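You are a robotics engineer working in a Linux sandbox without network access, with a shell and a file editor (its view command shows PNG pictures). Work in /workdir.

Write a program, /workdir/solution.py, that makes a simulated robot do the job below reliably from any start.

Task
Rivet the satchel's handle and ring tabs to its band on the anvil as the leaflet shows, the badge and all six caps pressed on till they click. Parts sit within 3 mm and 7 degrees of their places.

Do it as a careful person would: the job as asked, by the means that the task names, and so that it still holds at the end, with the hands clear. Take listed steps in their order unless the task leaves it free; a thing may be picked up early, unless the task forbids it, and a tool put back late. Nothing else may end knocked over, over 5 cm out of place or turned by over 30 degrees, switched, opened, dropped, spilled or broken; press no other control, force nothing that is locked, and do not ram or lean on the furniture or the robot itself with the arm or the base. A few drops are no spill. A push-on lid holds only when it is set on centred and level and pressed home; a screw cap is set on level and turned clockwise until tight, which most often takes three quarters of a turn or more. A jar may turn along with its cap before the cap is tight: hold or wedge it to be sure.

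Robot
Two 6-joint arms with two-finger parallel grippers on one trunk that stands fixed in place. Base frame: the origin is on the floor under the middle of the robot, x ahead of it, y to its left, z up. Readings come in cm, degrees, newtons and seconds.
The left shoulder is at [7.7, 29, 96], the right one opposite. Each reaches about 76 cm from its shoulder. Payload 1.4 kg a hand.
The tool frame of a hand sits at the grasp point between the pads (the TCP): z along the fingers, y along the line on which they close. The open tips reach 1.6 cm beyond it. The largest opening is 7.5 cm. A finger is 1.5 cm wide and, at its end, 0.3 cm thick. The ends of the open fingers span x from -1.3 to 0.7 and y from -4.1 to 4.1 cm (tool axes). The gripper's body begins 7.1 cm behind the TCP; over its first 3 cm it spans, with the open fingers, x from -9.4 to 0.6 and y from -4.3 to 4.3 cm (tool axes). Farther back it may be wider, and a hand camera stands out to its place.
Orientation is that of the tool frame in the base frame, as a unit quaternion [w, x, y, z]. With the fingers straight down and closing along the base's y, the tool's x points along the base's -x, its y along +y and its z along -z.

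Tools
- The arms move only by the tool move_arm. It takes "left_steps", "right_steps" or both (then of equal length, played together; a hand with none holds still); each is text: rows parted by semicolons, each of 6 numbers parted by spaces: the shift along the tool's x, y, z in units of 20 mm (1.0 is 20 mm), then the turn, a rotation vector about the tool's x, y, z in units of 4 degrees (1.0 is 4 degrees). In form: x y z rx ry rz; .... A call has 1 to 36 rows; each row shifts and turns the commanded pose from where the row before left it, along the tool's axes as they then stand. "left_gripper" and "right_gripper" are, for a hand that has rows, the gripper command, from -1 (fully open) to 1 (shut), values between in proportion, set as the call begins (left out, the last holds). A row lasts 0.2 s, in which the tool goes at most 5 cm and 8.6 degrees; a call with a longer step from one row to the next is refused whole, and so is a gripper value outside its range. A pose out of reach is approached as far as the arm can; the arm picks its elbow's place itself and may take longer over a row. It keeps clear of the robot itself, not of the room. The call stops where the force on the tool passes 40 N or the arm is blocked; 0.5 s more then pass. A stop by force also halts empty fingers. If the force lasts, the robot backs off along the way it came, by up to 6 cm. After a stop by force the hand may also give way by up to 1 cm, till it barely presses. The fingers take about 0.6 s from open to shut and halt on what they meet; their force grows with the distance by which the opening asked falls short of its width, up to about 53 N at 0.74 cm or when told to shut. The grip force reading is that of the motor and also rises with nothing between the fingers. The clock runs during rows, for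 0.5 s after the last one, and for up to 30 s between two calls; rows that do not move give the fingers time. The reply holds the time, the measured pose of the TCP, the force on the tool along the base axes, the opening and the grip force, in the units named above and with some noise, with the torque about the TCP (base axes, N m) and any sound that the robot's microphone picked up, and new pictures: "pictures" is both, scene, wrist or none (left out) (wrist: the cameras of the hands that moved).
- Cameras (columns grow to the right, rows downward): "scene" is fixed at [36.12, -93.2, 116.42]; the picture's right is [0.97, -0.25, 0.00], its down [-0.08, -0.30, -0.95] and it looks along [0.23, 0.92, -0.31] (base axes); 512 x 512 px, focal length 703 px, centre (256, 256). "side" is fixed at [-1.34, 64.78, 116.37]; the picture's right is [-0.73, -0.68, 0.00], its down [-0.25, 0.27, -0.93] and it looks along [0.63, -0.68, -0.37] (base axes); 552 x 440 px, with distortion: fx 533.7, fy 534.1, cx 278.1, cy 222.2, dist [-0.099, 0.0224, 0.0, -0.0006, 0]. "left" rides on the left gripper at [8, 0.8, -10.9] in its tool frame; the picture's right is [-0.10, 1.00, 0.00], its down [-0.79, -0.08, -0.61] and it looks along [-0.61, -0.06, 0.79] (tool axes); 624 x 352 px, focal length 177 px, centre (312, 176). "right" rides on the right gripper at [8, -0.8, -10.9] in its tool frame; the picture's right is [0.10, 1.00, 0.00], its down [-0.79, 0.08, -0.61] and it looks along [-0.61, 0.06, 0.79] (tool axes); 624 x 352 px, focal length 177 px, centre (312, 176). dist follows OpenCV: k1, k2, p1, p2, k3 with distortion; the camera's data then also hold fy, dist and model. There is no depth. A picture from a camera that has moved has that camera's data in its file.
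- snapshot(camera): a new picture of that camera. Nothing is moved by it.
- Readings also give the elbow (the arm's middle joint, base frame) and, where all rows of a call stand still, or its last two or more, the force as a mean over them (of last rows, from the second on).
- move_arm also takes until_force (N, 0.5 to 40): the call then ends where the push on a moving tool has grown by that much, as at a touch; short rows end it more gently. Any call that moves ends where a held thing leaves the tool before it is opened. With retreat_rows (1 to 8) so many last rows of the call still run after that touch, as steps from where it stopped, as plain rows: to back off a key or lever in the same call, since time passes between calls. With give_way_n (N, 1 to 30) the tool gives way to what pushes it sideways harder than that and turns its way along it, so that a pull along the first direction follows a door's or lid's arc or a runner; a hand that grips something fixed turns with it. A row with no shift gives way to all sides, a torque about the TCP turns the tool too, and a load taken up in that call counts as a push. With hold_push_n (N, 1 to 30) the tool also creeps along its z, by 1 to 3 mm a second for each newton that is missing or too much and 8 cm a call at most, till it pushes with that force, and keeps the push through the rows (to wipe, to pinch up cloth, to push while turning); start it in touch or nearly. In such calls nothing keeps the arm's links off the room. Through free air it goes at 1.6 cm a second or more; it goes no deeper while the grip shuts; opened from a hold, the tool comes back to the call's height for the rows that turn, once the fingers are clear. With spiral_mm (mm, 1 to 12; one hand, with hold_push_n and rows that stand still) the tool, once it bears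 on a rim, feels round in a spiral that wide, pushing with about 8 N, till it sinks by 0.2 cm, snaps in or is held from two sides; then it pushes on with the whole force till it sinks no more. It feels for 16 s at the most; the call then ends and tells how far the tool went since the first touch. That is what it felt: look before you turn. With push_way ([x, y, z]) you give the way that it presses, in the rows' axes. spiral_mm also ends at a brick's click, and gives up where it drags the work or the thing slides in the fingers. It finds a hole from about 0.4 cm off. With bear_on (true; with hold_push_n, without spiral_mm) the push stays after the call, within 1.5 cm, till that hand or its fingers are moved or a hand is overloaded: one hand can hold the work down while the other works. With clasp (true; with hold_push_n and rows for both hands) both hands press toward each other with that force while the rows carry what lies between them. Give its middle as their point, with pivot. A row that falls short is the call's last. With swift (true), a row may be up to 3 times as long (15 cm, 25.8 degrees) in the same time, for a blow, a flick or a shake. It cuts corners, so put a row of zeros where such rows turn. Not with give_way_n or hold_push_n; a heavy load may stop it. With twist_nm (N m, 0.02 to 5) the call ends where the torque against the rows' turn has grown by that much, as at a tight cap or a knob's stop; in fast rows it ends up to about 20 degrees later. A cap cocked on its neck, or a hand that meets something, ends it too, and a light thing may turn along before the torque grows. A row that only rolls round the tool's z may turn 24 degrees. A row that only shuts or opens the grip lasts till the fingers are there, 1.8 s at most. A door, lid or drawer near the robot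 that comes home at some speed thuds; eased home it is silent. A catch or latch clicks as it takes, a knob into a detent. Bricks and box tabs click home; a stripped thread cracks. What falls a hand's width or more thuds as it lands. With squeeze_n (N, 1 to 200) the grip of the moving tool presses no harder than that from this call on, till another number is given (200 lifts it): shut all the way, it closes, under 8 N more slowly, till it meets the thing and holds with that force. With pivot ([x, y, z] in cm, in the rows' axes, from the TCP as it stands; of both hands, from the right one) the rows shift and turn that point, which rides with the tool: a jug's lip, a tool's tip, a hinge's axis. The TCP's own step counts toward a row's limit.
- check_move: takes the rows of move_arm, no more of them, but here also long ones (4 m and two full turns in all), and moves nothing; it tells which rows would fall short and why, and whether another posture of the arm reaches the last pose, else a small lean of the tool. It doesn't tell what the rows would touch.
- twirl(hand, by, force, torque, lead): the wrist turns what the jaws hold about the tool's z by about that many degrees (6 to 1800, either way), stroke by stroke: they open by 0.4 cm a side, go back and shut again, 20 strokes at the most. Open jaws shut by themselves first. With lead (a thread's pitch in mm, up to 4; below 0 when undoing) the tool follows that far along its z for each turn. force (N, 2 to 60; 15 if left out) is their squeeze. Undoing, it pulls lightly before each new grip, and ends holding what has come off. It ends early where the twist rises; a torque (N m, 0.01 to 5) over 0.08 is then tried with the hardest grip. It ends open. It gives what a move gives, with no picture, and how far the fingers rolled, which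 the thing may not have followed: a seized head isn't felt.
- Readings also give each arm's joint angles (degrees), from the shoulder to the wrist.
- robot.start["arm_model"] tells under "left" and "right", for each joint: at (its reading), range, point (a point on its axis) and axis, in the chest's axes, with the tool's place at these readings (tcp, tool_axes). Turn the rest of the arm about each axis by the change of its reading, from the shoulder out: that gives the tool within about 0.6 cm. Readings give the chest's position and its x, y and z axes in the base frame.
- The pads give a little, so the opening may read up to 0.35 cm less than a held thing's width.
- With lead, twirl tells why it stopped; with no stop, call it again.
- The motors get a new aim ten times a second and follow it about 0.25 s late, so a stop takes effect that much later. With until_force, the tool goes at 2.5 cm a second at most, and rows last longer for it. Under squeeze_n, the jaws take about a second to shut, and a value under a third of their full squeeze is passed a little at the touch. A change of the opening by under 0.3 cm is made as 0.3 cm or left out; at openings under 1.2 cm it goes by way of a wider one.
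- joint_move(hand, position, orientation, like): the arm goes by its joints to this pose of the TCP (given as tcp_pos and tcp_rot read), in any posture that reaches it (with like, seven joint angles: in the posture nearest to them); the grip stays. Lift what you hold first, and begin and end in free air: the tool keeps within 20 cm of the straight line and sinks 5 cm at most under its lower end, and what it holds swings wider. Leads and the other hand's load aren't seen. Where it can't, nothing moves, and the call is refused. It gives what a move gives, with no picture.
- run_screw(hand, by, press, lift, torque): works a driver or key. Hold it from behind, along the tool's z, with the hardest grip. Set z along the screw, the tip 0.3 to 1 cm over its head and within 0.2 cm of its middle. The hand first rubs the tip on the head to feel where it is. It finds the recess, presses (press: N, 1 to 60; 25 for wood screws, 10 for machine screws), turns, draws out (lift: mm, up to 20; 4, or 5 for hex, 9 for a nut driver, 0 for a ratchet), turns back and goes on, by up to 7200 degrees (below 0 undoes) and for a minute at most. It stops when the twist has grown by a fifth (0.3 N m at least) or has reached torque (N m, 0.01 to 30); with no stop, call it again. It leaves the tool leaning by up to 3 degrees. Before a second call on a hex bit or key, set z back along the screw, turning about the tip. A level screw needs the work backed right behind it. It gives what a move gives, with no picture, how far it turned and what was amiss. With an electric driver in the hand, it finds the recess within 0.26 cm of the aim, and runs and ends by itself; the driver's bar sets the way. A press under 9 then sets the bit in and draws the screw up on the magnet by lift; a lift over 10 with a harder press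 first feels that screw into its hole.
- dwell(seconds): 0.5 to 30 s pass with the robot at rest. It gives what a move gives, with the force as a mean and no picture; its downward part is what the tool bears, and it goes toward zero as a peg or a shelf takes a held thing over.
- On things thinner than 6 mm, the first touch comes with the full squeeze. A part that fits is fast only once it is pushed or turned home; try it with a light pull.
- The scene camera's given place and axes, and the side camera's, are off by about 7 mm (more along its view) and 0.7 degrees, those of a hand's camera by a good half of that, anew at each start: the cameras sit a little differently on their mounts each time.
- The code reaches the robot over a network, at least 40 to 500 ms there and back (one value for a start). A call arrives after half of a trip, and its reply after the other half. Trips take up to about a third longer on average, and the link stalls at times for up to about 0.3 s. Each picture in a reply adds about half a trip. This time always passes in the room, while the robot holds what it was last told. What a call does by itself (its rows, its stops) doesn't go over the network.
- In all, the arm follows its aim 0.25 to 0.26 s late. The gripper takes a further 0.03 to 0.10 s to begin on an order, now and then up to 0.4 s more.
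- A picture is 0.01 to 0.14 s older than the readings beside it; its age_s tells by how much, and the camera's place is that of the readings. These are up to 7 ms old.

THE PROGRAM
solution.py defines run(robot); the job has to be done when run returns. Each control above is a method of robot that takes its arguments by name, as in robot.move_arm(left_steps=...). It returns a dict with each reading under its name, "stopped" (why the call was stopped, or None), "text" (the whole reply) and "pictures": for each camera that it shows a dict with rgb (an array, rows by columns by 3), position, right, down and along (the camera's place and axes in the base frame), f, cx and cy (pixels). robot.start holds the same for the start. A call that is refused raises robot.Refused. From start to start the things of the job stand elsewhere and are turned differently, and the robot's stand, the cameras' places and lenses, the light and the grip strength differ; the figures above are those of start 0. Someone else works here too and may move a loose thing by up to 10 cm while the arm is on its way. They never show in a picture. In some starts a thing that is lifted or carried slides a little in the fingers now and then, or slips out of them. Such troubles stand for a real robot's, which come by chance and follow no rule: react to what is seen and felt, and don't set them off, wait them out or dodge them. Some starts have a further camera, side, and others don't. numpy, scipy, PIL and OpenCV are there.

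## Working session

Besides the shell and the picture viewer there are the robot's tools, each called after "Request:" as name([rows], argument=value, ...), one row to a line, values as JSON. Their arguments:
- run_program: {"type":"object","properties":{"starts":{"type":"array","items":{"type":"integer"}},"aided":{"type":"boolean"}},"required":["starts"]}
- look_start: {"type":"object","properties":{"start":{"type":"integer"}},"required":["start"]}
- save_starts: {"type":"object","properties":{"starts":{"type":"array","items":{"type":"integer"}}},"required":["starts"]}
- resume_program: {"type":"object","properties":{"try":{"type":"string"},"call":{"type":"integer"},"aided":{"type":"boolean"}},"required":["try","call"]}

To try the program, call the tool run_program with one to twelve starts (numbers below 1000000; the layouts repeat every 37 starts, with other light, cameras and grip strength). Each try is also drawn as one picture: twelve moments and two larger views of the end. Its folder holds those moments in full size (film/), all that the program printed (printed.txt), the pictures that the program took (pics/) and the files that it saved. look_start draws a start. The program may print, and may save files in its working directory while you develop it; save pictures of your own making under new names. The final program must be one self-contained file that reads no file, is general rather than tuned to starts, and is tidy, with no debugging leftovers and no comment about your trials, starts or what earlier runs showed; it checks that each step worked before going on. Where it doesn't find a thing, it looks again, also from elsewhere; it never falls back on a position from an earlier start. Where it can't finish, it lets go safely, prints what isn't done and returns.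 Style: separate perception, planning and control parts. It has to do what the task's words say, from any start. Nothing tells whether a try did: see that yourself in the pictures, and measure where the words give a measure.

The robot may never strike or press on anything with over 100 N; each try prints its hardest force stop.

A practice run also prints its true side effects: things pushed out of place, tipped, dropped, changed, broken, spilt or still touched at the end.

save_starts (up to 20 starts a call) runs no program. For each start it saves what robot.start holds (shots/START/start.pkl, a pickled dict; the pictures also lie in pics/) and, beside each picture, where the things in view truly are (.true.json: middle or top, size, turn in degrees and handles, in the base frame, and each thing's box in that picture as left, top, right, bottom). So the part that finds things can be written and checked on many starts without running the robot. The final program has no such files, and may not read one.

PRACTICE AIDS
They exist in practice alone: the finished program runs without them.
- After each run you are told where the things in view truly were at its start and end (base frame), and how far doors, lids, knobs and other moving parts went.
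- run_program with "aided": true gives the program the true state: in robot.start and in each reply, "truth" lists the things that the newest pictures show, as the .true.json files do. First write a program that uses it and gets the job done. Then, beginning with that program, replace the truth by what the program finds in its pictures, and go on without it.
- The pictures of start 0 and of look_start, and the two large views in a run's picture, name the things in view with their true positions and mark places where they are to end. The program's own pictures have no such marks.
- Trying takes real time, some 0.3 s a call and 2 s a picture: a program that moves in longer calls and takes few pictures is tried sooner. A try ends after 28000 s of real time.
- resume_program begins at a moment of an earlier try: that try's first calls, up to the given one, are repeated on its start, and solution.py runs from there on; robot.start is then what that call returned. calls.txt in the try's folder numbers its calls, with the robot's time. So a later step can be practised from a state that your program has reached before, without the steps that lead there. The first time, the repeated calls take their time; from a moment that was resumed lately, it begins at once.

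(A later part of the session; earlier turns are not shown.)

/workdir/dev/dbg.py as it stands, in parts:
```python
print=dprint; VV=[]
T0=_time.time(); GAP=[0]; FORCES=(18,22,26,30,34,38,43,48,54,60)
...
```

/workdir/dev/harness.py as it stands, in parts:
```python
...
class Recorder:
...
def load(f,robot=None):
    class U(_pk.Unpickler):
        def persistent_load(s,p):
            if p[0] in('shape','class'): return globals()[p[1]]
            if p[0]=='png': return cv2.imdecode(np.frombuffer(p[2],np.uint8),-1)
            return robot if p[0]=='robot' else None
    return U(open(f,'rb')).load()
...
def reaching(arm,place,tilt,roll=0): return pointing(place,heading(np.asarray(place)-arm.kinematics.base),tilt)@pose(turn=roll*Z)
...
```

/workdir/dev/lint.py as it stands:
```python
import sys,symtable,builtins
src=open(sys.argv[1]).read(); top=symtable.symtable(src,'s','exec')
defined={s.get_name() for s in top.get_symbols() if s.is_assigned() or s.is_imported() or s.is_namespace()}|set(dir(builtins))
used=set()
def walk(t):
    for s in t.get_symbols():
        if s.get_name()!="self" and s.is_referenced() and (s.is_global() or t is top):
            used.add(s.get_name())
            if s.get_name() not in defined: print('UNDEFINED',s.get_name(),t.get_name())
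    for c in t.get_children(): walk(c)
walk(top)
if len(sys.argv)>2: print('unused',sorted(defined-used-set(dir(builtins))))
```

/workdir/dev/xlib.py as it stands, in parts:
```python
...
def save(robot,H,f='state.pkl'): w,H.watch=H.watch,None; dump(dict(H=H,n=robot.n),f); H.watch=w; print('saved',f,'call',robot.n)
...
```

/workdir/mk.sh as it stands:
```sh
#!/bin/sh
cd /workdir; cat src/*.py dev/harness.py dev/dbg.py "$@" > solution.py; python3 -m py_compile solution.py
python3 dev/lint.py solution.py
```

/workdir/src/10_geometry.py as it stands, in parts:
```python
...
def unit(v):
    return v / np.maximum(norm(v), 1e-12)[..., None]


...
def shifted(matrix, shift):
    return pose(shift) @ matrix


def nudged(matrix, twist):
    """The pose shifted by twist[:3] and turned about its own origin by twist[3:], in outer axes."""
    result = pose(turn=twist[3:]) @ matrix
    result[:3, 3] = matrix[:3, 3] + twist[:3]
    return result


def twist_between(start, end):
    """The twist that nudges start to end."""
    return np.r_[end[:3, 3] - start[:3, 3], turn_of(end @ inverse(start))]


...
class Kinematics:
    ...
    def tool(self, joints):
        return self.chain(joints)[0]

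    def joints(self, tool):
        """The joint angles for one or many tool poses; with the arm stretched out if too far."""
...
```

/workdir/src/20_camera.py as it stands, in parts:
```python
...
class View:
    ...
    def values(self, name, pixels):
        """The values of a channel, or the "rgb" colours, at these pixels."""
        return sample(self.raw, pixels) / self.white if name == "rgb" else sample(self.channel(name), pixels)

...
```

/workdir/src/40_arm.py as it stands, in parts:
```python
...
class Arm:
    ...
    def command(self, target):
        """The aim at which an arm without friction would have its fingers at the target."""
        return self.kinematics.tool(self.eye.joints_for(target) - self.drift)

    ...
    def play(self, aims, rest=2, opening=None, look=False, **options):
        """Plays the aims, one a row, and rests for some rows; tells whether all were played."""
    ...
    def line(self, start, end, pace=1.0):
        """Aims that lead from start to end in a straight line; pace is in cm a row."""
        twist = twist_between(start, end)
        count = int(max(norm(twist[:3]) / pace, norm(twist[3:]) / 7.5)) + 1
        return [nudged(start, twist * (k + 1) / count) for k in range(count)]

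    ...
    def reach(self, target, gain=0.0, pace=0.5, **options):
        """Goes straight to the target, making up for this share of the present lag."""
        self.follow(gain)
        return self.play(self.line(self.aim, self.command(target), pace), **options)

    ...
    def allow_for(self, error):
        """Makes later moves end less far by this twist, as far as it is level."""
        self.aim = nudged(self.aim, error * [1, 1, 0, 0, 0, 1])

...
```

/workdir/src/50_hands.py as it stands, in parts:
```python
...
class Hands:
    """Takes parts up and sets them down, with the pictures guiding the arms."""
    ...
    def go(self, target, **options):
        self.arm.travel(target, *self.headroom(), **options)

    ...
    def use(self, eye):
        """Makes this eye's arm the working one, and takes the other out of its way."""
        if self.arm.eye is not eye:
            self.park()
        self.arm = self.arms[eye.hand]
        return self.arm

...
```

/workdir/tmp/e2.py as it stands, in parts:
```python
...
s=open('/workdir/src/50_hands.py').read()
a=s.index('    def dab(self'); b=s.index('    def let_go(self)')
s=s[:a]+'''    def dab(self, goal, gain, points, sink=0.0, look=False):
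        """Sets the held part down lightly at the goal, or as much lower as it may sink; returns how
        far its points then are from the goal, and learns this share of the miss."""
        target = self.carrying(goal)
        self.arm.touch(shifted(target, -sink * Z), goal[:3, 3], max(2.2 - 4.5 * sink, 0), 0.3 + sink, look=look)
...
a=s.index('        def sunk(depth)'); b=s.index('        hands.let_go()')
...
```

```bash
cd /workdir && ls shots/25/pics; python3 - <<'E'
import json,glob
import numpy as np
for k in range(37):
    T={}
    for f in glob.glob('shots/%d/pics/*.true.json'%k):
        for t in json.load(open(f))['things']: T[(t['name'],tuple(t['centre']))]=t
    T=list(T.values())
    P=np.array([t['centre'] for t in T if any(n in t['name'] for n in('rivet post','rivet cap','tab','handle','strip','band','badge'))])
    an=[(t['centre'],t['yaw']) for t in T if 'anvil' in t['name']]
    st=[(t['centre'],t['yaw']) for t in T if 'strip' in t['name']]
    print(k,an,st,P.min(0)[:2],P.max(0)[:2],len(P))
E
```

```text
000_left.json
000_left.png
000_left.true.json
000_right.json
000_right.png
000_right.true.json
000_scene.json
000_scene.png
000_scene.true.json
000_side.json
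000_side.png
000_side.true.json
0 [] [([53.3, 29.8, 76.1], 10.0)] [ 33.7 -24.8] [69.7 29.8] 16
1 [] [([39.6, 39.3, 76.1], -16.0)] [ 25.2 -22.5] [57.  39.3] 16
2 [] [([52.0, 33.8, 76.1], -11.0)] [ 28.2 -23.4] [63.5 45.1] 16
3 [] [([48.4, 37.7, 76.1], -6.0)] [ 28.3 -17.9] [64.1 37.7] 16
4 [] [([47.9, 24.6, 76.1], -12.0)] [ 28.6 -31.5] [60.  24.6] 16
5 [] [([59.6, 30.1, 76.1], -20.0)] [ 37.7 -28.1] [71.3 30.1] 16
6 [] [([41.1, 44.5, 76.1], -11.0)] [ 26.  -17.7] [57.6 44.5] 16
7 [] [([44.3, 39.3, 76.1], 12.0)] [ 34.9 -20.8] [68.  39.3] 16
8 [] [([41.2, 42.5, 76.1], 18.0)] [ 25.  -17.8] [54.4 42.5] 16
9 [] [([40.8, 40.4, 76.1], 7.0)] [ 31.4 -15.5] [64.2 40.4] 16
10 [] [([40.6, 22.9, 76.1], -3.0)] [ 24.8 -35.4] [57.  22.9] 16
11 [] [([41.9, 34.6, 76.1], 6.0)] [ 28.2 -25.5] [69.3 34.6] 16
12 [] [([49.3, 39.1, 76.1], -13.0)] [ 30.5 -22.9] [63.8 39.1] 16
13 [] [([37.2, 35.2, 76.1], -24.0)] [ 27.  -20.2] [62.1 35.2] 16
14 [] [([50.4, 38.4, 76.1], -14.0)] [ 34.7 -16.8] [67.  38.4] 16
15 [] [([39.9, 36.8, 76.1], 4.0)] [ 27.4 -22. ] [60.7 36.8] 14
16 [] [([31.3, 35.9, 76.1], -10.0)] [ 19.2 -22.8] [55.6 35.9] 16
17 [] [([39.9, 38.2, 76.1], 5.0)] [ 28.1 -21.2] [62.9 38.2] 16
18 [] [([42.4, 34.7, 76.1], -29.0)] [ 23.5 -27. ] [53.7 34.7] 16
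19 [] [([39.5, 25.8, 76.1], -2.0)] [ 27.2 -21.5] [60.3 25.8] 16
20 [] [([42.3, 44.6, 76.1], -9.0)] [ 27.5 -13.4] [64.2 44.6] 16
21 [] [([39.5, 25.7, 76.1], 15.0)] [ 28.2 -36.6] [67.8 25.7] 16
22 [] [([46.1, 31.9, 76.1], 6.0)] [ 26.9 -28.5] [57.8 31.9] 16
23 [] [([40.0, 36.3, 76.1], -22.0)] [ 24.1 -22.1] [61.2 36.3] 16
24 [] [([35.7, 36.9, 76.1], -10.0)] [ 20.6 -18.7] [56.1 46.3] 16
25 [] [([71.3, 25.0, 76.1], -44.0)] [ 33.  -31.9] [71.3 25. ] 15
26 [] [([45.9, 37.3, 76.1], 4.0)] [ 27.  -19.6] [59.3 37.3] 16
27 [] [([54.9, 21.3, 76.1], -3.0)] [ 38.3 -36.4] [72.9 21.3] 16
28 [] [([52.5, 27.4, 76.1], -18.0)] [ 33.6 -31.7] [66.8 27.4] 16
29 [] [([43.7, 35.8, 76.1], 14.0)] [ 27.2 -18.5] [59.3 46.8] 16
30 [] [([38.1, 37.9, 76.1], -3.0)] [ 24.2 -17.5] [59.1 37.9] 16
31 [] [([56.6, 34.8, 76.1], 14.0)] [ 38.9 -19.8] [71.3 34.8] 16
32 [] [([43.2, 38.7, 76.1], 0.0)] [ 34.8 -21.5] [69.6 38.7] 16
33 [] [([39.4, 30.0, 76.1], -7.0)] [ 22.4 -25.2] [62.7 30. ] 16
34 [] [([36.1, 24.8, 76.1], -15.0)] [ 19.6 -38.4] [52.1 24.8] 16
35 [] [([41.3, 22.6, 76.1], 16.0)] [ 28.8 -33.4] [64.4 22.6] 16
36 [] [([35.6, 35.8, 76.1], 13.0)] [ 25.2 -21.2] [61.4 35.8] 16
```

View /workdir/runs/037_start25/film.png

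```text
The path /workdir/runs/037_start25/film.png does not exist. Please provide a valid path.
```

```bash
cd /workdir && python3 -c "
from PIL import Image
ims=[Image.open('shots/25/pics/000_%s.png'%n) for n in ('scene','side','left','right')]
W=Image.new('RGB',(1248,512+352))
W.paste(ims[0],(0,0));W.paste(ims[1],(520,0));W.paste(ims[2],(0,512));W.paste(ims[3],(624,512));W.save('tmp/a.png')"; cut -c1-250 runs/037_start25/dev.txt | head -40; ls runs/037_start25
```

```text
  cand anvil 0 [(array([58., -3.]), 1.45), (array([55., -5.]), 1.15), (array([59., -2.]), 1.17)]
  cand rivet block 0 [(array([ 36., -17.]), 1.51), (array([ 38., -18.]), 0.87), (array([ 34., -14.]), 0.86)]
  cand band 2.0 [(array([67., 20.]), 1.35), (array([65., 21.]), 1.01), (array([68., 18.]), 1.03)]
  cand strip 2.0 [(array([72., 24.]), 1.12), (array([56., -5.]), 0.53), (array([53., -8.]), 0.5)]
  cand strip 0 [(array([ 31., -22.]), 0.79), (array([ 33., -23.]), 0.79), (array([ 29., -20.]), 0.81)]
  cand handle 0 [(array([43.,  7.]), 1.3), (array([45.,  8.]), 0.65), (array([ 63., -32.]), 0.5)]
  cand badge 1.4 [(array([48., -2.]), 1.37), (array([79., 33.]), 0.71), (array([21., 48.]), 0.43)]
  cand ring tab 0 [(array([81., 31.]), 0.79), (array([80., 34.]), 0.75), (array([20., 49.]), 0.5)]
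  cand ring tab 1.2 []
  cand ring tab 0 [(array([81., 31.]), 0.79), (array([80., 34.]), 0.75), (array([20., 49.]), 0.5)]
  cand ring tab 1.2 []
gone []
  cand strip 2.0 []
  cand strip 0 [(array([ 31., -21.]), 0.74), (array([ 32., -23.]), 0.74), (array([ 29., -20.]), 0.76)]
  cand ring tab 0 [(array([64., -9.]), 1.21), (array([56.,  8.]), 1.12), (array([81., 31.]), 0.6)]
  cand ring tab 0 [(array([56.,  8.]), 1.12), (array([81., 31.]), 0.6), (array([79., 34.]), 0.58)]
rivets [('post', array([ 44.3, -25.3,  74. ]), 0, 0.89), ('cap', array([ 61.2, -14.2,  73.9]), 0, 0.92), ('cap', array([40.8, -7.3, 74. ]), 0, 0.91), ('post', array([ 55.1, -24.9,  74. ]), 0, 0.84), ('post', array([51.,  2., 74.]), 0, 0.8), ('post', 
ANVIL [57.59 -3.16 74.  ] 44.7 call 43
STOCK band(66.7,19.4,76.0) handle(43.4,6.7,74.0) badge(48.4,-2.3,75.4) ring tab(64.2,-9.2,74.0) ring tab(56.1,8.3,74.0) cap(57.1,-27.9,74.0) cap(61.3,-14.2,73.9) cap(40.8,-7.3,74.0) cap(50.1,-32.8,74.0) cap(32.8,-4.2,74.0) post(44.3,-25.2,74.0) cap(5
PLAN post at 12.1 cm from  post [51.1  2.  74. ]->[66.2  5.3 76.4] left cost 3.3 tilt 45->45 az -30->-15 at [ 0.2 -0.1  1.1]
  gold 0.00 post [51.1  2.  74. ] t0 0.00
 seen q 0.00 [0. 0. 0. 0. 0. 0.] [0.0, 0.0] T [64.8, -1.8, 74.8] y147 t0
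TROUBLE a post is not where it should be call 46
gone []
  cand strip 2.0 []
  cand strip 0 [(array([34., 41.]), 0.74), (array([33.,  2.]), 0.54), (array([34., 43.]), 0.67)]
rivets [('post', array([51.1,  1.9, 74. ]), 0, 0.86)]
gone [('post', array([ 54.89, -24.94,  73.97]))]
  cand strip 2.0 []
  cand strip 0 [(array([ 31., -38.]), 0.64), (array([23., 26.]), 0.79), (array([25., 23.]), 0.88)]
rivets []
gone []
  cand strip 2.0 []
  cand strip 0 [(array([ 29., -22.]), 0.69), (array([63., 16.]), 0.75), (array([53., -2.]), 0.45)]
rivets [('post', array([64.7, -2.6, 74. ]), 0, 0.79)]
gone []
  cand strip 2.0 []
  cand strip 0 [(array([ 29., -22.]), 0.69), (array([63., 16.]), 0.75), (array([53., -2.]), 0.45)]
rivets []
gone []
dev.txt
pics
printed.txt
solution.py
survey.pkl
```

View /workdir/tmp/a.png

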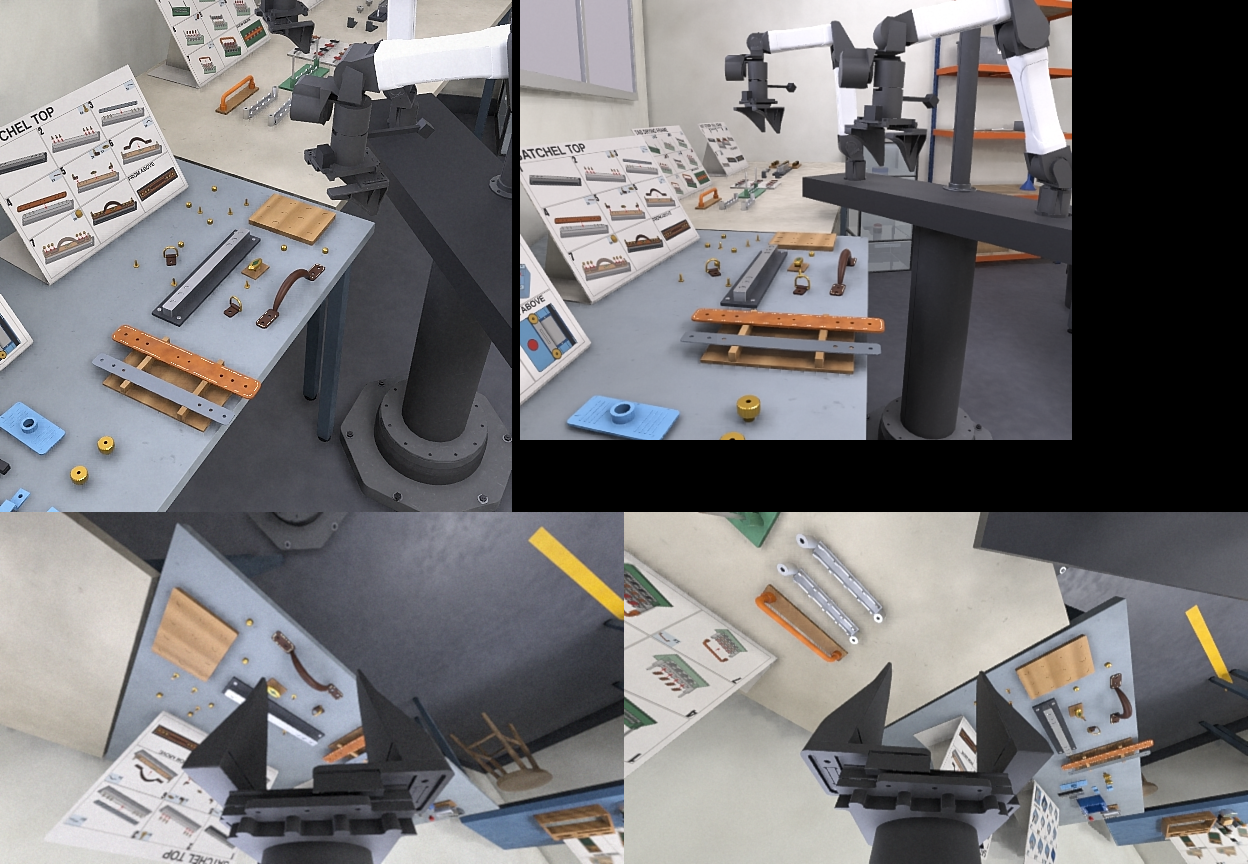

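```bash
cd /workdir && cat dev/x3.py dev/x4.py dev/x5.py dev/x6.py | cut -c1-200; grep -h "DABS" runs/03[5-7]*/dev.txt | awk '{a[$2]=a[$2]" "$NF} END{for(k in a) print k,a[k]}'; grep -h -E "RESULT (badge|cap)" runs/03[5-7]*/dev.txt | cut -c1-100
```

```text
def run(robot):
    robot,H=from11(robot); a=H.arms['right']; T=reaching(a,(40,-12,85),15); a.travel(T)
    def test(name,f,n=5):
        D=[]
        for k in range(n):
            a.reach(shifted(T,.6*Z),.5); a.reach(T,.5); p=a.fingers; f(k); D.append(twist_between(p,a.fingers)[:3]*10)
        print(name,np.array(D).round(1).tolist(),'w',a.opening)
    test('still1',lambda k:a.play([],rest=1)); test('still8',lambda k:a.play([],rest=8))
    test('grip8',lambda k:a.play([],rest=8,opening=(1,2.5)[k%2]))
    test('grip1',lambda k:a.play([],rest=1,opening=(1,2.5)[k%2]))
    test('same grip',lambda k:a.play([],rest=4,opening=1))
    test('squeeze',lambda k:a.play([],rest=8,opening=(0,2.5)[k%2],squeeze_n=30))
    test('dwell',lambda k:a.note(robot.dwell(seconds=2)))
    test('look',lambda k:a.play([],rest=1,look=True),3)
FORCES=(10,15,20,25,29,33,37,41,45,50,55)
def run(robot):
    robot,H=cont(robot,'026_start4/state.pkl'); sc=H.scene; H.held=None
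    st=[b for b in sc.placed if b.shape is STRIP][0]; sc.placed.remove(st); sc.fixtures.append(Body(STRIP,pose((52.35,-6.6,74),91*Z)))
    try:
        band=[b for b in sc.placed if b.shape is BAND][0]; band.pose[2,3]-=.15; verify(H,band,band.pose.copy())
        b=[b for b in sc.loose if b.shape is BADGE][0]
        t=plan(H,b,[sc.on_anvil(0,.7,y) for y in (0,180)]); H.pick(b,t); H.check_hold(H.visit(H.carrying(shifted(t.goal,3*Z))))
        flip=pose((0,0,.3),(180*(band.pose[:3,0]@t.goal[:3,0]<0))*Z); goal=lambda:band.pose@flip
        H.come_down(lambda:shifted(goal(),.3*Z+.4*X),.4); H.touch(shifted(goal(),.3*Z+.4*X),look=True); H.check_hold(H.see()); H.trust_level(goal()[2,3]+.3)
        print(goal()[:3,3],(H.arm.fingers@b.pose)[:3,3],TR(H.arm,'badge',goal()[:3,3]),TR(H.arm,'band',goal()[:3,3]))
        for k in range(20):
            e=H.touch(shifted(goal(),.3*Z+.025*k**.5*np.array([np.cos(2.4*k),np.sin(2.4*k),0])),np.outer([-1.1,1.1],X),.1,look=True); p=(H.arm.fingers@b.pose)[:3,3]-goal()[:3,3]; H.see()
            print(p,(H.arm.fingers@b.pose)[:3,3]-goal()[:3,3],TR(H.arm,'badge',goal()[:3,3]),TR(H.arm,'band',goal()[:3,3])[0])
            if e[:,2].max()<-.08: break
        H.let_go(); sc.loose.remove(b); sc.placed.append(b); verify(H,b,goal()); print(H.press_home(b)); verify(H,b,goal())
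        i=5; g=sc.on_anvil(POST_PLACES[i],.8); b=min([b for b in sc.loose if b.shape is CAP],key=lambda b:norm(b.place-g[:3,3]))
        t=plan(H,b,[sc.on_anvil(POST_PLACES[i],.8,y) for y in range(0,360,15)]); H.pick(b,t); H.check_hold(H.visit(H.carrying(shifted(t.goal,3*Z))))
        goal=lambda:over_posts(sc,t.goal,[i]); H.feel_for(lambda:shifted(goal(),.6*Z),.17,.4*X)
        H.let_go(); sc.loose.remove(b); sc.placed.append(b); verify(H,b,goal()); print(H.press_home(b)); verify(H,b,goal()); print(H.press_home(b)); verify(H,b,goal())
    finally: dump(VV,'views.pkl'); save(robot,H)
def run(robot):
    robot,H=cont(robot,'024_start4/state.pkl'); sc=H.scene; t=H.t; a=H.arm; H.watch=Watch(sc)
    b=[b for b in sc.loose if b.shape is STRIP][0]; goal=t.goal; pts=np.outer([-12.1,12.1],X)
    try:
        H.check_hold(b,H.see())
        H.hover(b,t,lambda:goal,1.35+.3,pts,.07); print(TR(a,'strip',b.place),posts_truth(a))
        for h in (1.2,.9,.6,.3):
            a.reach(H.carrying(b,t,shifted(goal,h*Z)),.3,look=True); v=H.see(); H.check_hold(b,v); print(h,errs(H,b,goal,pts),a.force,TR(a,'strip',b.place),posts_truth(a),said(a))
    finally: dump(VV,'views.pkl'); save(robot,H)
def run(robot):
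    rng=np.random.default_rng(0); out=[]
    A={h:Arm(robot,h) for h in('left','right')}
    A['left'].travel(pointing((24,42,98),20)); a=A['right']; a.travel(pointing((35,-25,88),0))
    n=0
    while n<300:
        p=(rng.uniform(17,42),rng.uniform(-42,25),rng.uniform(76,79)); yaw=rng.uniform(-180,180); tilt=rng.uniform(-28,46)
        T=pointing(p,yaw,tilt)
        if not np.isfinite(strain(a.eye,T)): continue
        n+=1; aim=a.aim.copy(); up=a.raised(a.command(T),86); w=a.way(aim,up); w=w[len(w)%30::max(len(w)//10,1)]+[up,a.command(T)]
        rows=';'.join(a.row(x) for x in w); a.aim=aim
        try: r=robot.check_move(right_steps=rows)
        except robot.Refused as e: print('REF',e); continue
        if n<3: print({k:v for k,v in r.items()})
        out.append((p,yaw,tilt,a.kinematics.joints(T),r['text']))
    _pk.dump(out,open('chk.pkl','wb'))
cap  2 1 1 6 1 2
strip  13 2 5 11 1 10 3 2
ring  1 1 2 1
badge  5 12 8 10 2
band  10 12 10
handle  3
post  6 4 3 4 2 13 3 2 3 4 2 2 2 3 6 4 4 4 2 3 4 6 4 8 4 2 3 2 2 3 2 4 3 3 4 1 3 6 4 4 4 3 3 4 8 7 4 7 8 4
 RESULT badge at 0.0 cm from  q 0.99 [-0.44  0.16  0.34 -0.03 -0.06 -0.51] None call 409
 RESULT badge at 0.0 cm from  q 0.99 [-0.23 -0.02  0.34  0.18 -0.01 -0.33] None call 495
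 RESULT badge at 0.0 cm from  q 0.51 [-0.41  0.19  0.92 -0.43 24.4   2.83] None call 579
 RESULT badge at 0.0 cm from  q 0.54 [-0.27  0.07  0.84 -0.29 24.2   2.26] None call 588
 RESULT badge at 0.0 cm from  q 0.55 [-0.5   0.39  1.   -1.65 24.76 -0.14] None call 597
 RESULT badge at 0.0 cm from  q 0.54 [-0.35  0.13  0.89  0.02 24.32  2.88] None call 606
 RESULT badge at 0.0 cm from  q 0.56 [-0.36  0.09  0.91 -0.58 24.5   1.47] None call 615
 RESULT badge at 0.0 cm from  q 0.54 [-0.48  0.32  1.   -1.17 25.16  1.45] None call 624
 RESULT badge at 0.0 cm from  q 0.97 [ 0.06 -0.11  0.09 -0.   -0.26 -0.63] None call 338
 RESULT badge at 0.0 cm from  q 0.61 [ -0.18   0.05   0.38  -6.67  21.41 -17.38] None call 383
 RESULT badge at 0.0 cm from  q 0.99 [ 0.07 -0.06 -0.14  0.17 -1.45 -0.06] None call 295
 RESULT cap at 12.1 cm from t q 0.83 [-0.12  0.08 -0.11 -3.05 -1.5   0.  ] T [34.1, -9.9, 74.5] y130
 RESULT cap at 9.6 cm from th q 0.93 [-0.02  0.04 -0.13 -1.42 -3.07  0.  ] T [47.5, 3.6, 78.1] y85 t
 RESULT cap at 7.5 cm from th q 0.85 [-0.04 -0.1  -0.13 -1.14 -2.2  -0.  ] T [47.6, 1.5, 78.1] y-11 
 RESULT cap at -7.5 cm from t q 0.79 [ 0.11 -0.09 -0.08 -1.28 -1.68  0.  ] T [47.5, -13.5, 78.1] y-1
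 RESULT cap at -9.6 cm from t q 0.97 [ 0.2  -0.06 -0.1   1.78 -1.68  0.  ] T [47.6, -15.6, 78.1] y-1
 RESULT cap at -12.1 cm from  q 0.79 [-0.05 -0.07  0.04 -1.4  -4.12  0.  ] T [47.6, -18.2, 78.1] y34
```

```bash
cd /workdir && cat > dev/x8.py <<'E'
def run(robot):
    robot=Recorder(robot); hands=Hands(robot); rng=np.random.default_rng(1); ALL=collections.defaultdict(list)
    for hand,place,tilt in (('left',(47,9,86),5),('right',(57,-6,86),25),('right',(42,-10,86),0)):
        arm=hands.use(hands.arms[hand].eye); base=reaching(arm,place,tilt); K=arm.kinematics
        hands.go(shifted(base,3*Z))
        out_=unit((base[:3,3]-K.base)*[1,1,0]); side=np.cross(Z,out_)
        for mode in ('H','R','R2','T'):
            E=[]
            for trial in range(3):
                T=shifted(base,np.r_[rng.uniform(-1.5,1.5,2),0])
                arm.reach(nudged(T,np.r_[2,2,3,0,0,rng.uniform(-5,5)]),0,1.5)
                for step,extra in enumerate((1.0,.6,.3,0)): arm.reach(shifted(T,(.4+extra)*Z),max(1/(step+1),.4))
                e=[]
                for attempt in range(7):
                    turn=2.4*attempt; G=shifted(T,0.03*np.sqrt(attempt)*np.array([np.cos(turn),np.sin(turn),0]))
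                    above,down=arm.command(shifted(G,.5*Z)),arm.command(G)
                    top=arm.command(shifted(G,1.5*Z))
                    rise=shifted(arm.aim,max(top[2,3]-arm.aim[2,3],0)*Z)
                    if mode=='H': aside=top
                    elif mode=='R': aside=K.tool(K.joints(top)+[.6,0,0,0,1.3,1.5])
                    elif mode=='R2': aside=K.tool(K.joints(top)+[.6,0,0,0,-1.3,1.5])
                    else: aside=nudged(top,np.r_[0,0,0,1.5*(out_+side+Z)])
                    arm.play([*arm.line(arm.aim,rise,1),aside,aside,*arm.line(aside,above,.5),*arm.line(above,down,.2)])
                    t=twist_between(G,arm.fingers); arm.allow_for(max(.25,.6/(1+.5*attempt))*t); e.append([t[:3]@out_,t[:3]@side,t[5],t[3:]@out_,t[2]])
                E.append(e)
            E=np.array(E); ALL[mode]+=list(E)
            print(hand,place,mode,'first',np.sqrt((E[:,0,:3]**2).mean(0)),'later rms',np.sqrt((E[:,2:,:4]**2).mean((0,1))),'z',E[:,:,4].mean().round(2),E[:,:,4].std().round(2))
    for m,E in ALL.items():
        E=np.array(E); print(m,np.sqrt((E[:,:,:3]**2).mean(0)).T.round(3).tolist())
    print('cpu',_time.process_time(),'real',_time.time()-T0,robot.n)
E
./mk.sh dev/x8.py
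```

```text
(no output)
```

Request:
run_program(starts=[3,9], aided=true)

```text
start 3: the program ran to its end; ended at 1080 s after 436 calls; force stops 0; side effects: none; picture: runs/039_start3/film.png
truly, at the start (base frame, cm): stiffening strip middle [48.4, 37.7, 76.1], turned -6.0 degrees; leather band middle [47.7, 31.0, 76.2], turned -6.0 degrees; rivet post middle [35.2, 5.2, 74.8], turned -50.0 degrees; rivet post middle [52.8, -17.9, 74.8], turned 135.0 degrees; rivet post middle [45.5, -13.8, 76.0], turned -56.0 degrees; rivet post middle [31.9, 18.6, 74.8], turned 95.0 degrees; rivet post middle [41.0, 2.4, 74.8], turned 20.0 degrees; rivet post middle [41.4, -1.2, 74.8], turned -60.0 degrees; leather handle middle [64.1, -4.8, 76.7], turned 89.0 degrees; ring tab middle [28.3, -9.7, 75.5], turned 38.0 degrees; ring tab middle [42.6, 19.5, 75.5], turned 164.0 degrees; rivet cap middle [55.7, 7.2, 74.5], turned 13.0 degrees; rivet cap middle [34.7, -4.2, 74.5], turned 111.0 degrees; rivet cap middle [45.0, -1.6, 75.3], turned -74.0 degrees; rivet cap middle [58.9, 10.4, 74.5], turned -16.0 degrees; rivet cap middle [30.2, -17.2, 74.5], turned 115.0 degrees
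truly, at the end (base frame, cm): stiffening strip middle [48.4, 37.7, 76.1], turned -6.0 degrees; leather band middle [47.7, 31.0, 76.2], turned -6.0 degrees; rivet post middle [35.2, 5.2, 74.8], turned -50.0 degrees; rivet post middle [52.8, -17.9, 74.8], turned 135.0 degrees; rivet post middle [45.5, -13.8, 76.0], turned -56.0 degrees; rivet post middle [31.9, 18.6, 74.8], turned 95.0 degrees; rivet post middle [41.0, 2.4, 74.8], turned 20.0 degrees; rivet post middle [41.4, -1.2, 74.8], turned -60.0 degrees; leather handle middle [64.1, -4.8, 76.7], turned 89.0 degrees; ring tab middle [28.3, -9.7, 75.5], turned 38.0 degrees; ring tab middle [42.6, 19.5, 75.5], turned 164.0 degrees; rivet cap middle [55.7, 7.2, 74.5], turned 13.0 degrees; rivet cap middle [34.7, -4.2, 74.5], turned 111.0 degrees; rivet cap middle [45.0, -1.6, 75.3], turned -74.0 degrees; rivet cap middle [58.9, 10.4, 74.5], turned -16.0 degrees; rivet cap middle [30.2, -17.2, 74.5], turned 115.0 degrees

start 9: the program ran to its end; ended at 1158 s after 436 calls; force stops 0; side effects: none; picture: runs/039_start9/film.png
truly, at the start (base frame, cm): stiffening strip middle [40.8, 40.4, 76.1], turned 7.0 degrees; leather band middle [41.6, 33.8, 76.2], turned 7.0 degrees; rivet post middle [42.7, 1.9, 74.8], turned -130.0 degrees; rivet post middle [41.6, -4.3, 74.8], turned 162.0 degrees; rivet post middle [33.8, 1.6, 74.8], turned 122.0 degrees; rivet post middle [45.4, -5.2, 75.6], turned -173.0 degrees; rivet post middle [31.4, -15.5, 74.8], turned -118.0 degrees; rivet post middle [54.4, -14.4, 74.8], turned -57.0 degrees; leather handle middle [56.2, 13.7, 76.7], turned -89.0 degrees; ring tab middle [64.2, 20.8, 75.5], turned 132.0 degrees; ring tab middle [58.9,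 -2.1, 75.5], turned -59.0 degrees; rivet cap middle [60.9, 2.4, 74.5], turned -132.0 degrees; rivet cap middle [41.0, 16.7, 74.5], turned -15.0 degrees; rivet cap middle [53.7, -6.0, 74.5], turned 3.0 degrees; rivet cap middle [51.8, 16.3, 74.5], turned -40.0 degrees; rivet cap middle [31.9, 12.2, 74.5], turned 161.0 degrees
truly, at the end (base frame, cm): stiffening strip middle [40.8, 40.4, 76.1], turned 7.0 degrees; leather band middle [41.6, 33.8, 76.2], turned 7.0 degrees; rivet post middle [42.7, 1.9, 74.8], turned -130.0 degrees; rivet post middle [41.6, -4.3, 74.8], turned 162.0 degrees; rivet post middle [33.8, 1.6, 74.8], turned 122.0 degrees; rivet post middle [45.4, -5.2, 75.6], turned -173.0 degrees; rivet post middle [31.4, -15.5, 74.8], turned -118.0 degrees; rivet post middle [54.4, -14.4, 74.8], turned -57.0 degrees; leather handle middle [56.2, 13.7, 76.7], turned -89.0 degrees; ring tab middle [64.2, 20.8, 75.5], turned 132.0 degrees; ring tab middle [58.9, -2.1, 75.5], turned -59.0 degrees; rivet cap middle [60.9, 2.4, 74.5], turned -132.0 degrees; rivet cap middle [41.0, 16.7, 74.5], turned -15.0 degrees; rivet cap middle [53.7, -6.0, 74.5], turned 3.0 degrees; rivet cap middle [51.8, 16.3, 74.5], turned -40.0 degrees; rivet cap middle [31.9, 12.2, 74.5], turned 161.0 degrees
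```

```bash
cd /workdir; cat runs/039*/dev.txt
```

```text
left (47, 9, 86) H first [0.51 0.03 0.18] later rms [0.11 0.1  0.16 0.07] z -0.12 0.2
left (47, 9, 86) R first [0.05 0.12 0.07] later rms [0.08 0.09 0.14 0.25] z 0.3 0.16
left (47, 9, 86) R2 first [0.17 0.19 0.17] later rms [0.09 0.07 0.17 0.21] z 0.05 0.25
left (47, 9, 86) T first [0.05 0.05 0.16] later rms [0.08 0.08 0.15 0.31] z 0.02 0.15
right (57, -6, 86) H first [0.09 0.08 0.09] later rms [0.1  0.07 0.21 0.15] z 0.26 0.25
right (57, -6, 86) R first [0.1  0.05 0.41] later rms [0.07 0.1  0.21 0.2 ] z 0.18 0.23
right (57, -6, 86) R2 first [0.07 0.06 0.16] later rms [0.13 0.12 0.22 0.36] z 0.16 0.37
right (57, -6, 86) T first [0.06 0.3  0.81] later rms [0.06 0.07 0.18 0.89] z 0.02 0.2
right (42, -10, 86) H first [0.08 0.05 0.05] later rms [0.08 0.07 0.12 0.09] z 0.12 0.15
right (42, -10, 86) R first [0.1  0.06 0.2 ] later rms [0.08 0.08 0.12 0.26] z 0.32 0.11
right (42, -10, 86) R2 first [0.08 0.06 0.11] later rms [0.08 0.07 0.18 0.26] z 0.28 0.13
right (42, -10, 86) T first [0.08 0.03 0.16] later rms [0.08 0.08 0.16 0.27] z 0.02 0.18
H [[0.304, 0.115, 0.105, 0.092, 0.103, 0.095, 0.085], [0.057, 0.067, 0.061, 0.091, 0.064, 0.061, 0.112], [0.118, 0.16, 0.146, 0.149, 0.203, 0.186, 0.156]]
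R [[0.086, 0.102, 0.087, 0.094, 0.075, 0.065, 0.038], [0.085, 0.088, 0.072, 0.112, 0.067, 0.048, 0.123], [0.267, 0.153, 0.176, 0.194, 0.106, 0.11, 0.195]]
R2 [[0.116, 0.118, 0.104, 0.108, 0.066, 0.119, 0.103], [0.121, 0.123, 0.079, 0.097, 0.071, 0.04, 0.144], [0.15, 0.19, 0.224, 0.183, 0.25, 0.124, 0.169]]
T [[0.065, 0.091, 0.085, 0.081, 0.049, 0.071, 0.08], [0.179, 0.125, 0.052, 0.092, 0.079, 0.071, 0.086], [0.488, 0.25, 0.203, 0.157, 0.168, 0.168, 0.117]]
cpu 2.786250454 real 467.5750710964203 436
left (47, 9, 86) H first [0.07 0.05 0.1 ] later rms [0.06 0.08 0.07 0.15] z 0.07 0.14
left (47, 9, 86) R first [0.05 0.11 0.3 ] later rms [0.03 0.1  0.15 0.3 ] z 0.29 0.1
left (47, 9, 86) R2 first [0.08 0.21 0.13] later rms [0.07 0.09 0.18 0.22] z 0.22 0.14
left (47, 9, 86) T first [0.04 0.12 0.1 ] later rms [0.06 0.09 0.15 0.29] z -0.02 0.1
right (57, -6, 86) H first [0.05 0.08 0.11] later rms [0.07 0.12 0.22 0.06] z 0.15 0.19
right (57, -6, 86) R first [0.08 0.06 0.27] later rms [0.06 0.06 0.13 0.14] z 0.01 0.18
right (57, -6, 86) R2 first [0.1  0.09 0.25] later rms [0.09 0.08 0.24 0.24] z 0.41 0.29
right (57, -6, 86) T first [0.04 0.33 1.01] later rms [0.03 0.08 0.22 0.86] z -0.22 0.15
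right (42, -10, 86) H first [0.09 0.03 0.07] later rms [0.06 0.06 0.16 0.16] z 0.32 0.12
right (42, -10, 86) R first [0.07 0.11 0.36] later rms [0.06 0.07 0.15 0.26] z 0.24 0.08
right (42, -10, 86) R2 first [0.04 0.08 0.15] later rms [0.07 0.08 0.19 0.2 ] z 0.22 0.09
right (42, -10, 86) T first [0.05 0.05 0.26] later rms [0.05 0.07 0.13 0.14] z 0.04 0.1
H [[0.07, 0.059, 0.094, 0.071, 0.053, 0.049, 0.047], [0.059, 0.07, 0.048, 0.101, 0.072, 0.047, 0.143], [0.095, 0.17, 0.133, 0.162, 0.17, 0.147, 0.2]]
R [[0.069, 0.058, 0.062, 0.036, 0.04, 0.078, 0.043], [0.096, 0.113, 0.078, 0.083, 0.078, 0.062, 0.083], [0.312, 0.334, 0.145, 0.164, 0.084, 0.17, 0.14]]
R2 [[0.079, 0.066, 0.088, 0.101, 0.053, 0.059, 0.082], [0.138, 0.116, 0.102, 0.085, 0.054, 0.056, 0.102], [0.184, 0.25, 0.227, 0.199, 0.218, 0.149, 0.211]]
T [[0.042, 0.068, 0.05, 0.048, 0.049, 0.05, 0.049], [0.207, 0.121, 0.063, 0.11, 0.074, 0.041, 0.101], [0.607, 0.23, 0.196, 0.172, 0.16, 0.174, 0.146]]
cpu 2.944613465 real 501.9290175437927 436
```

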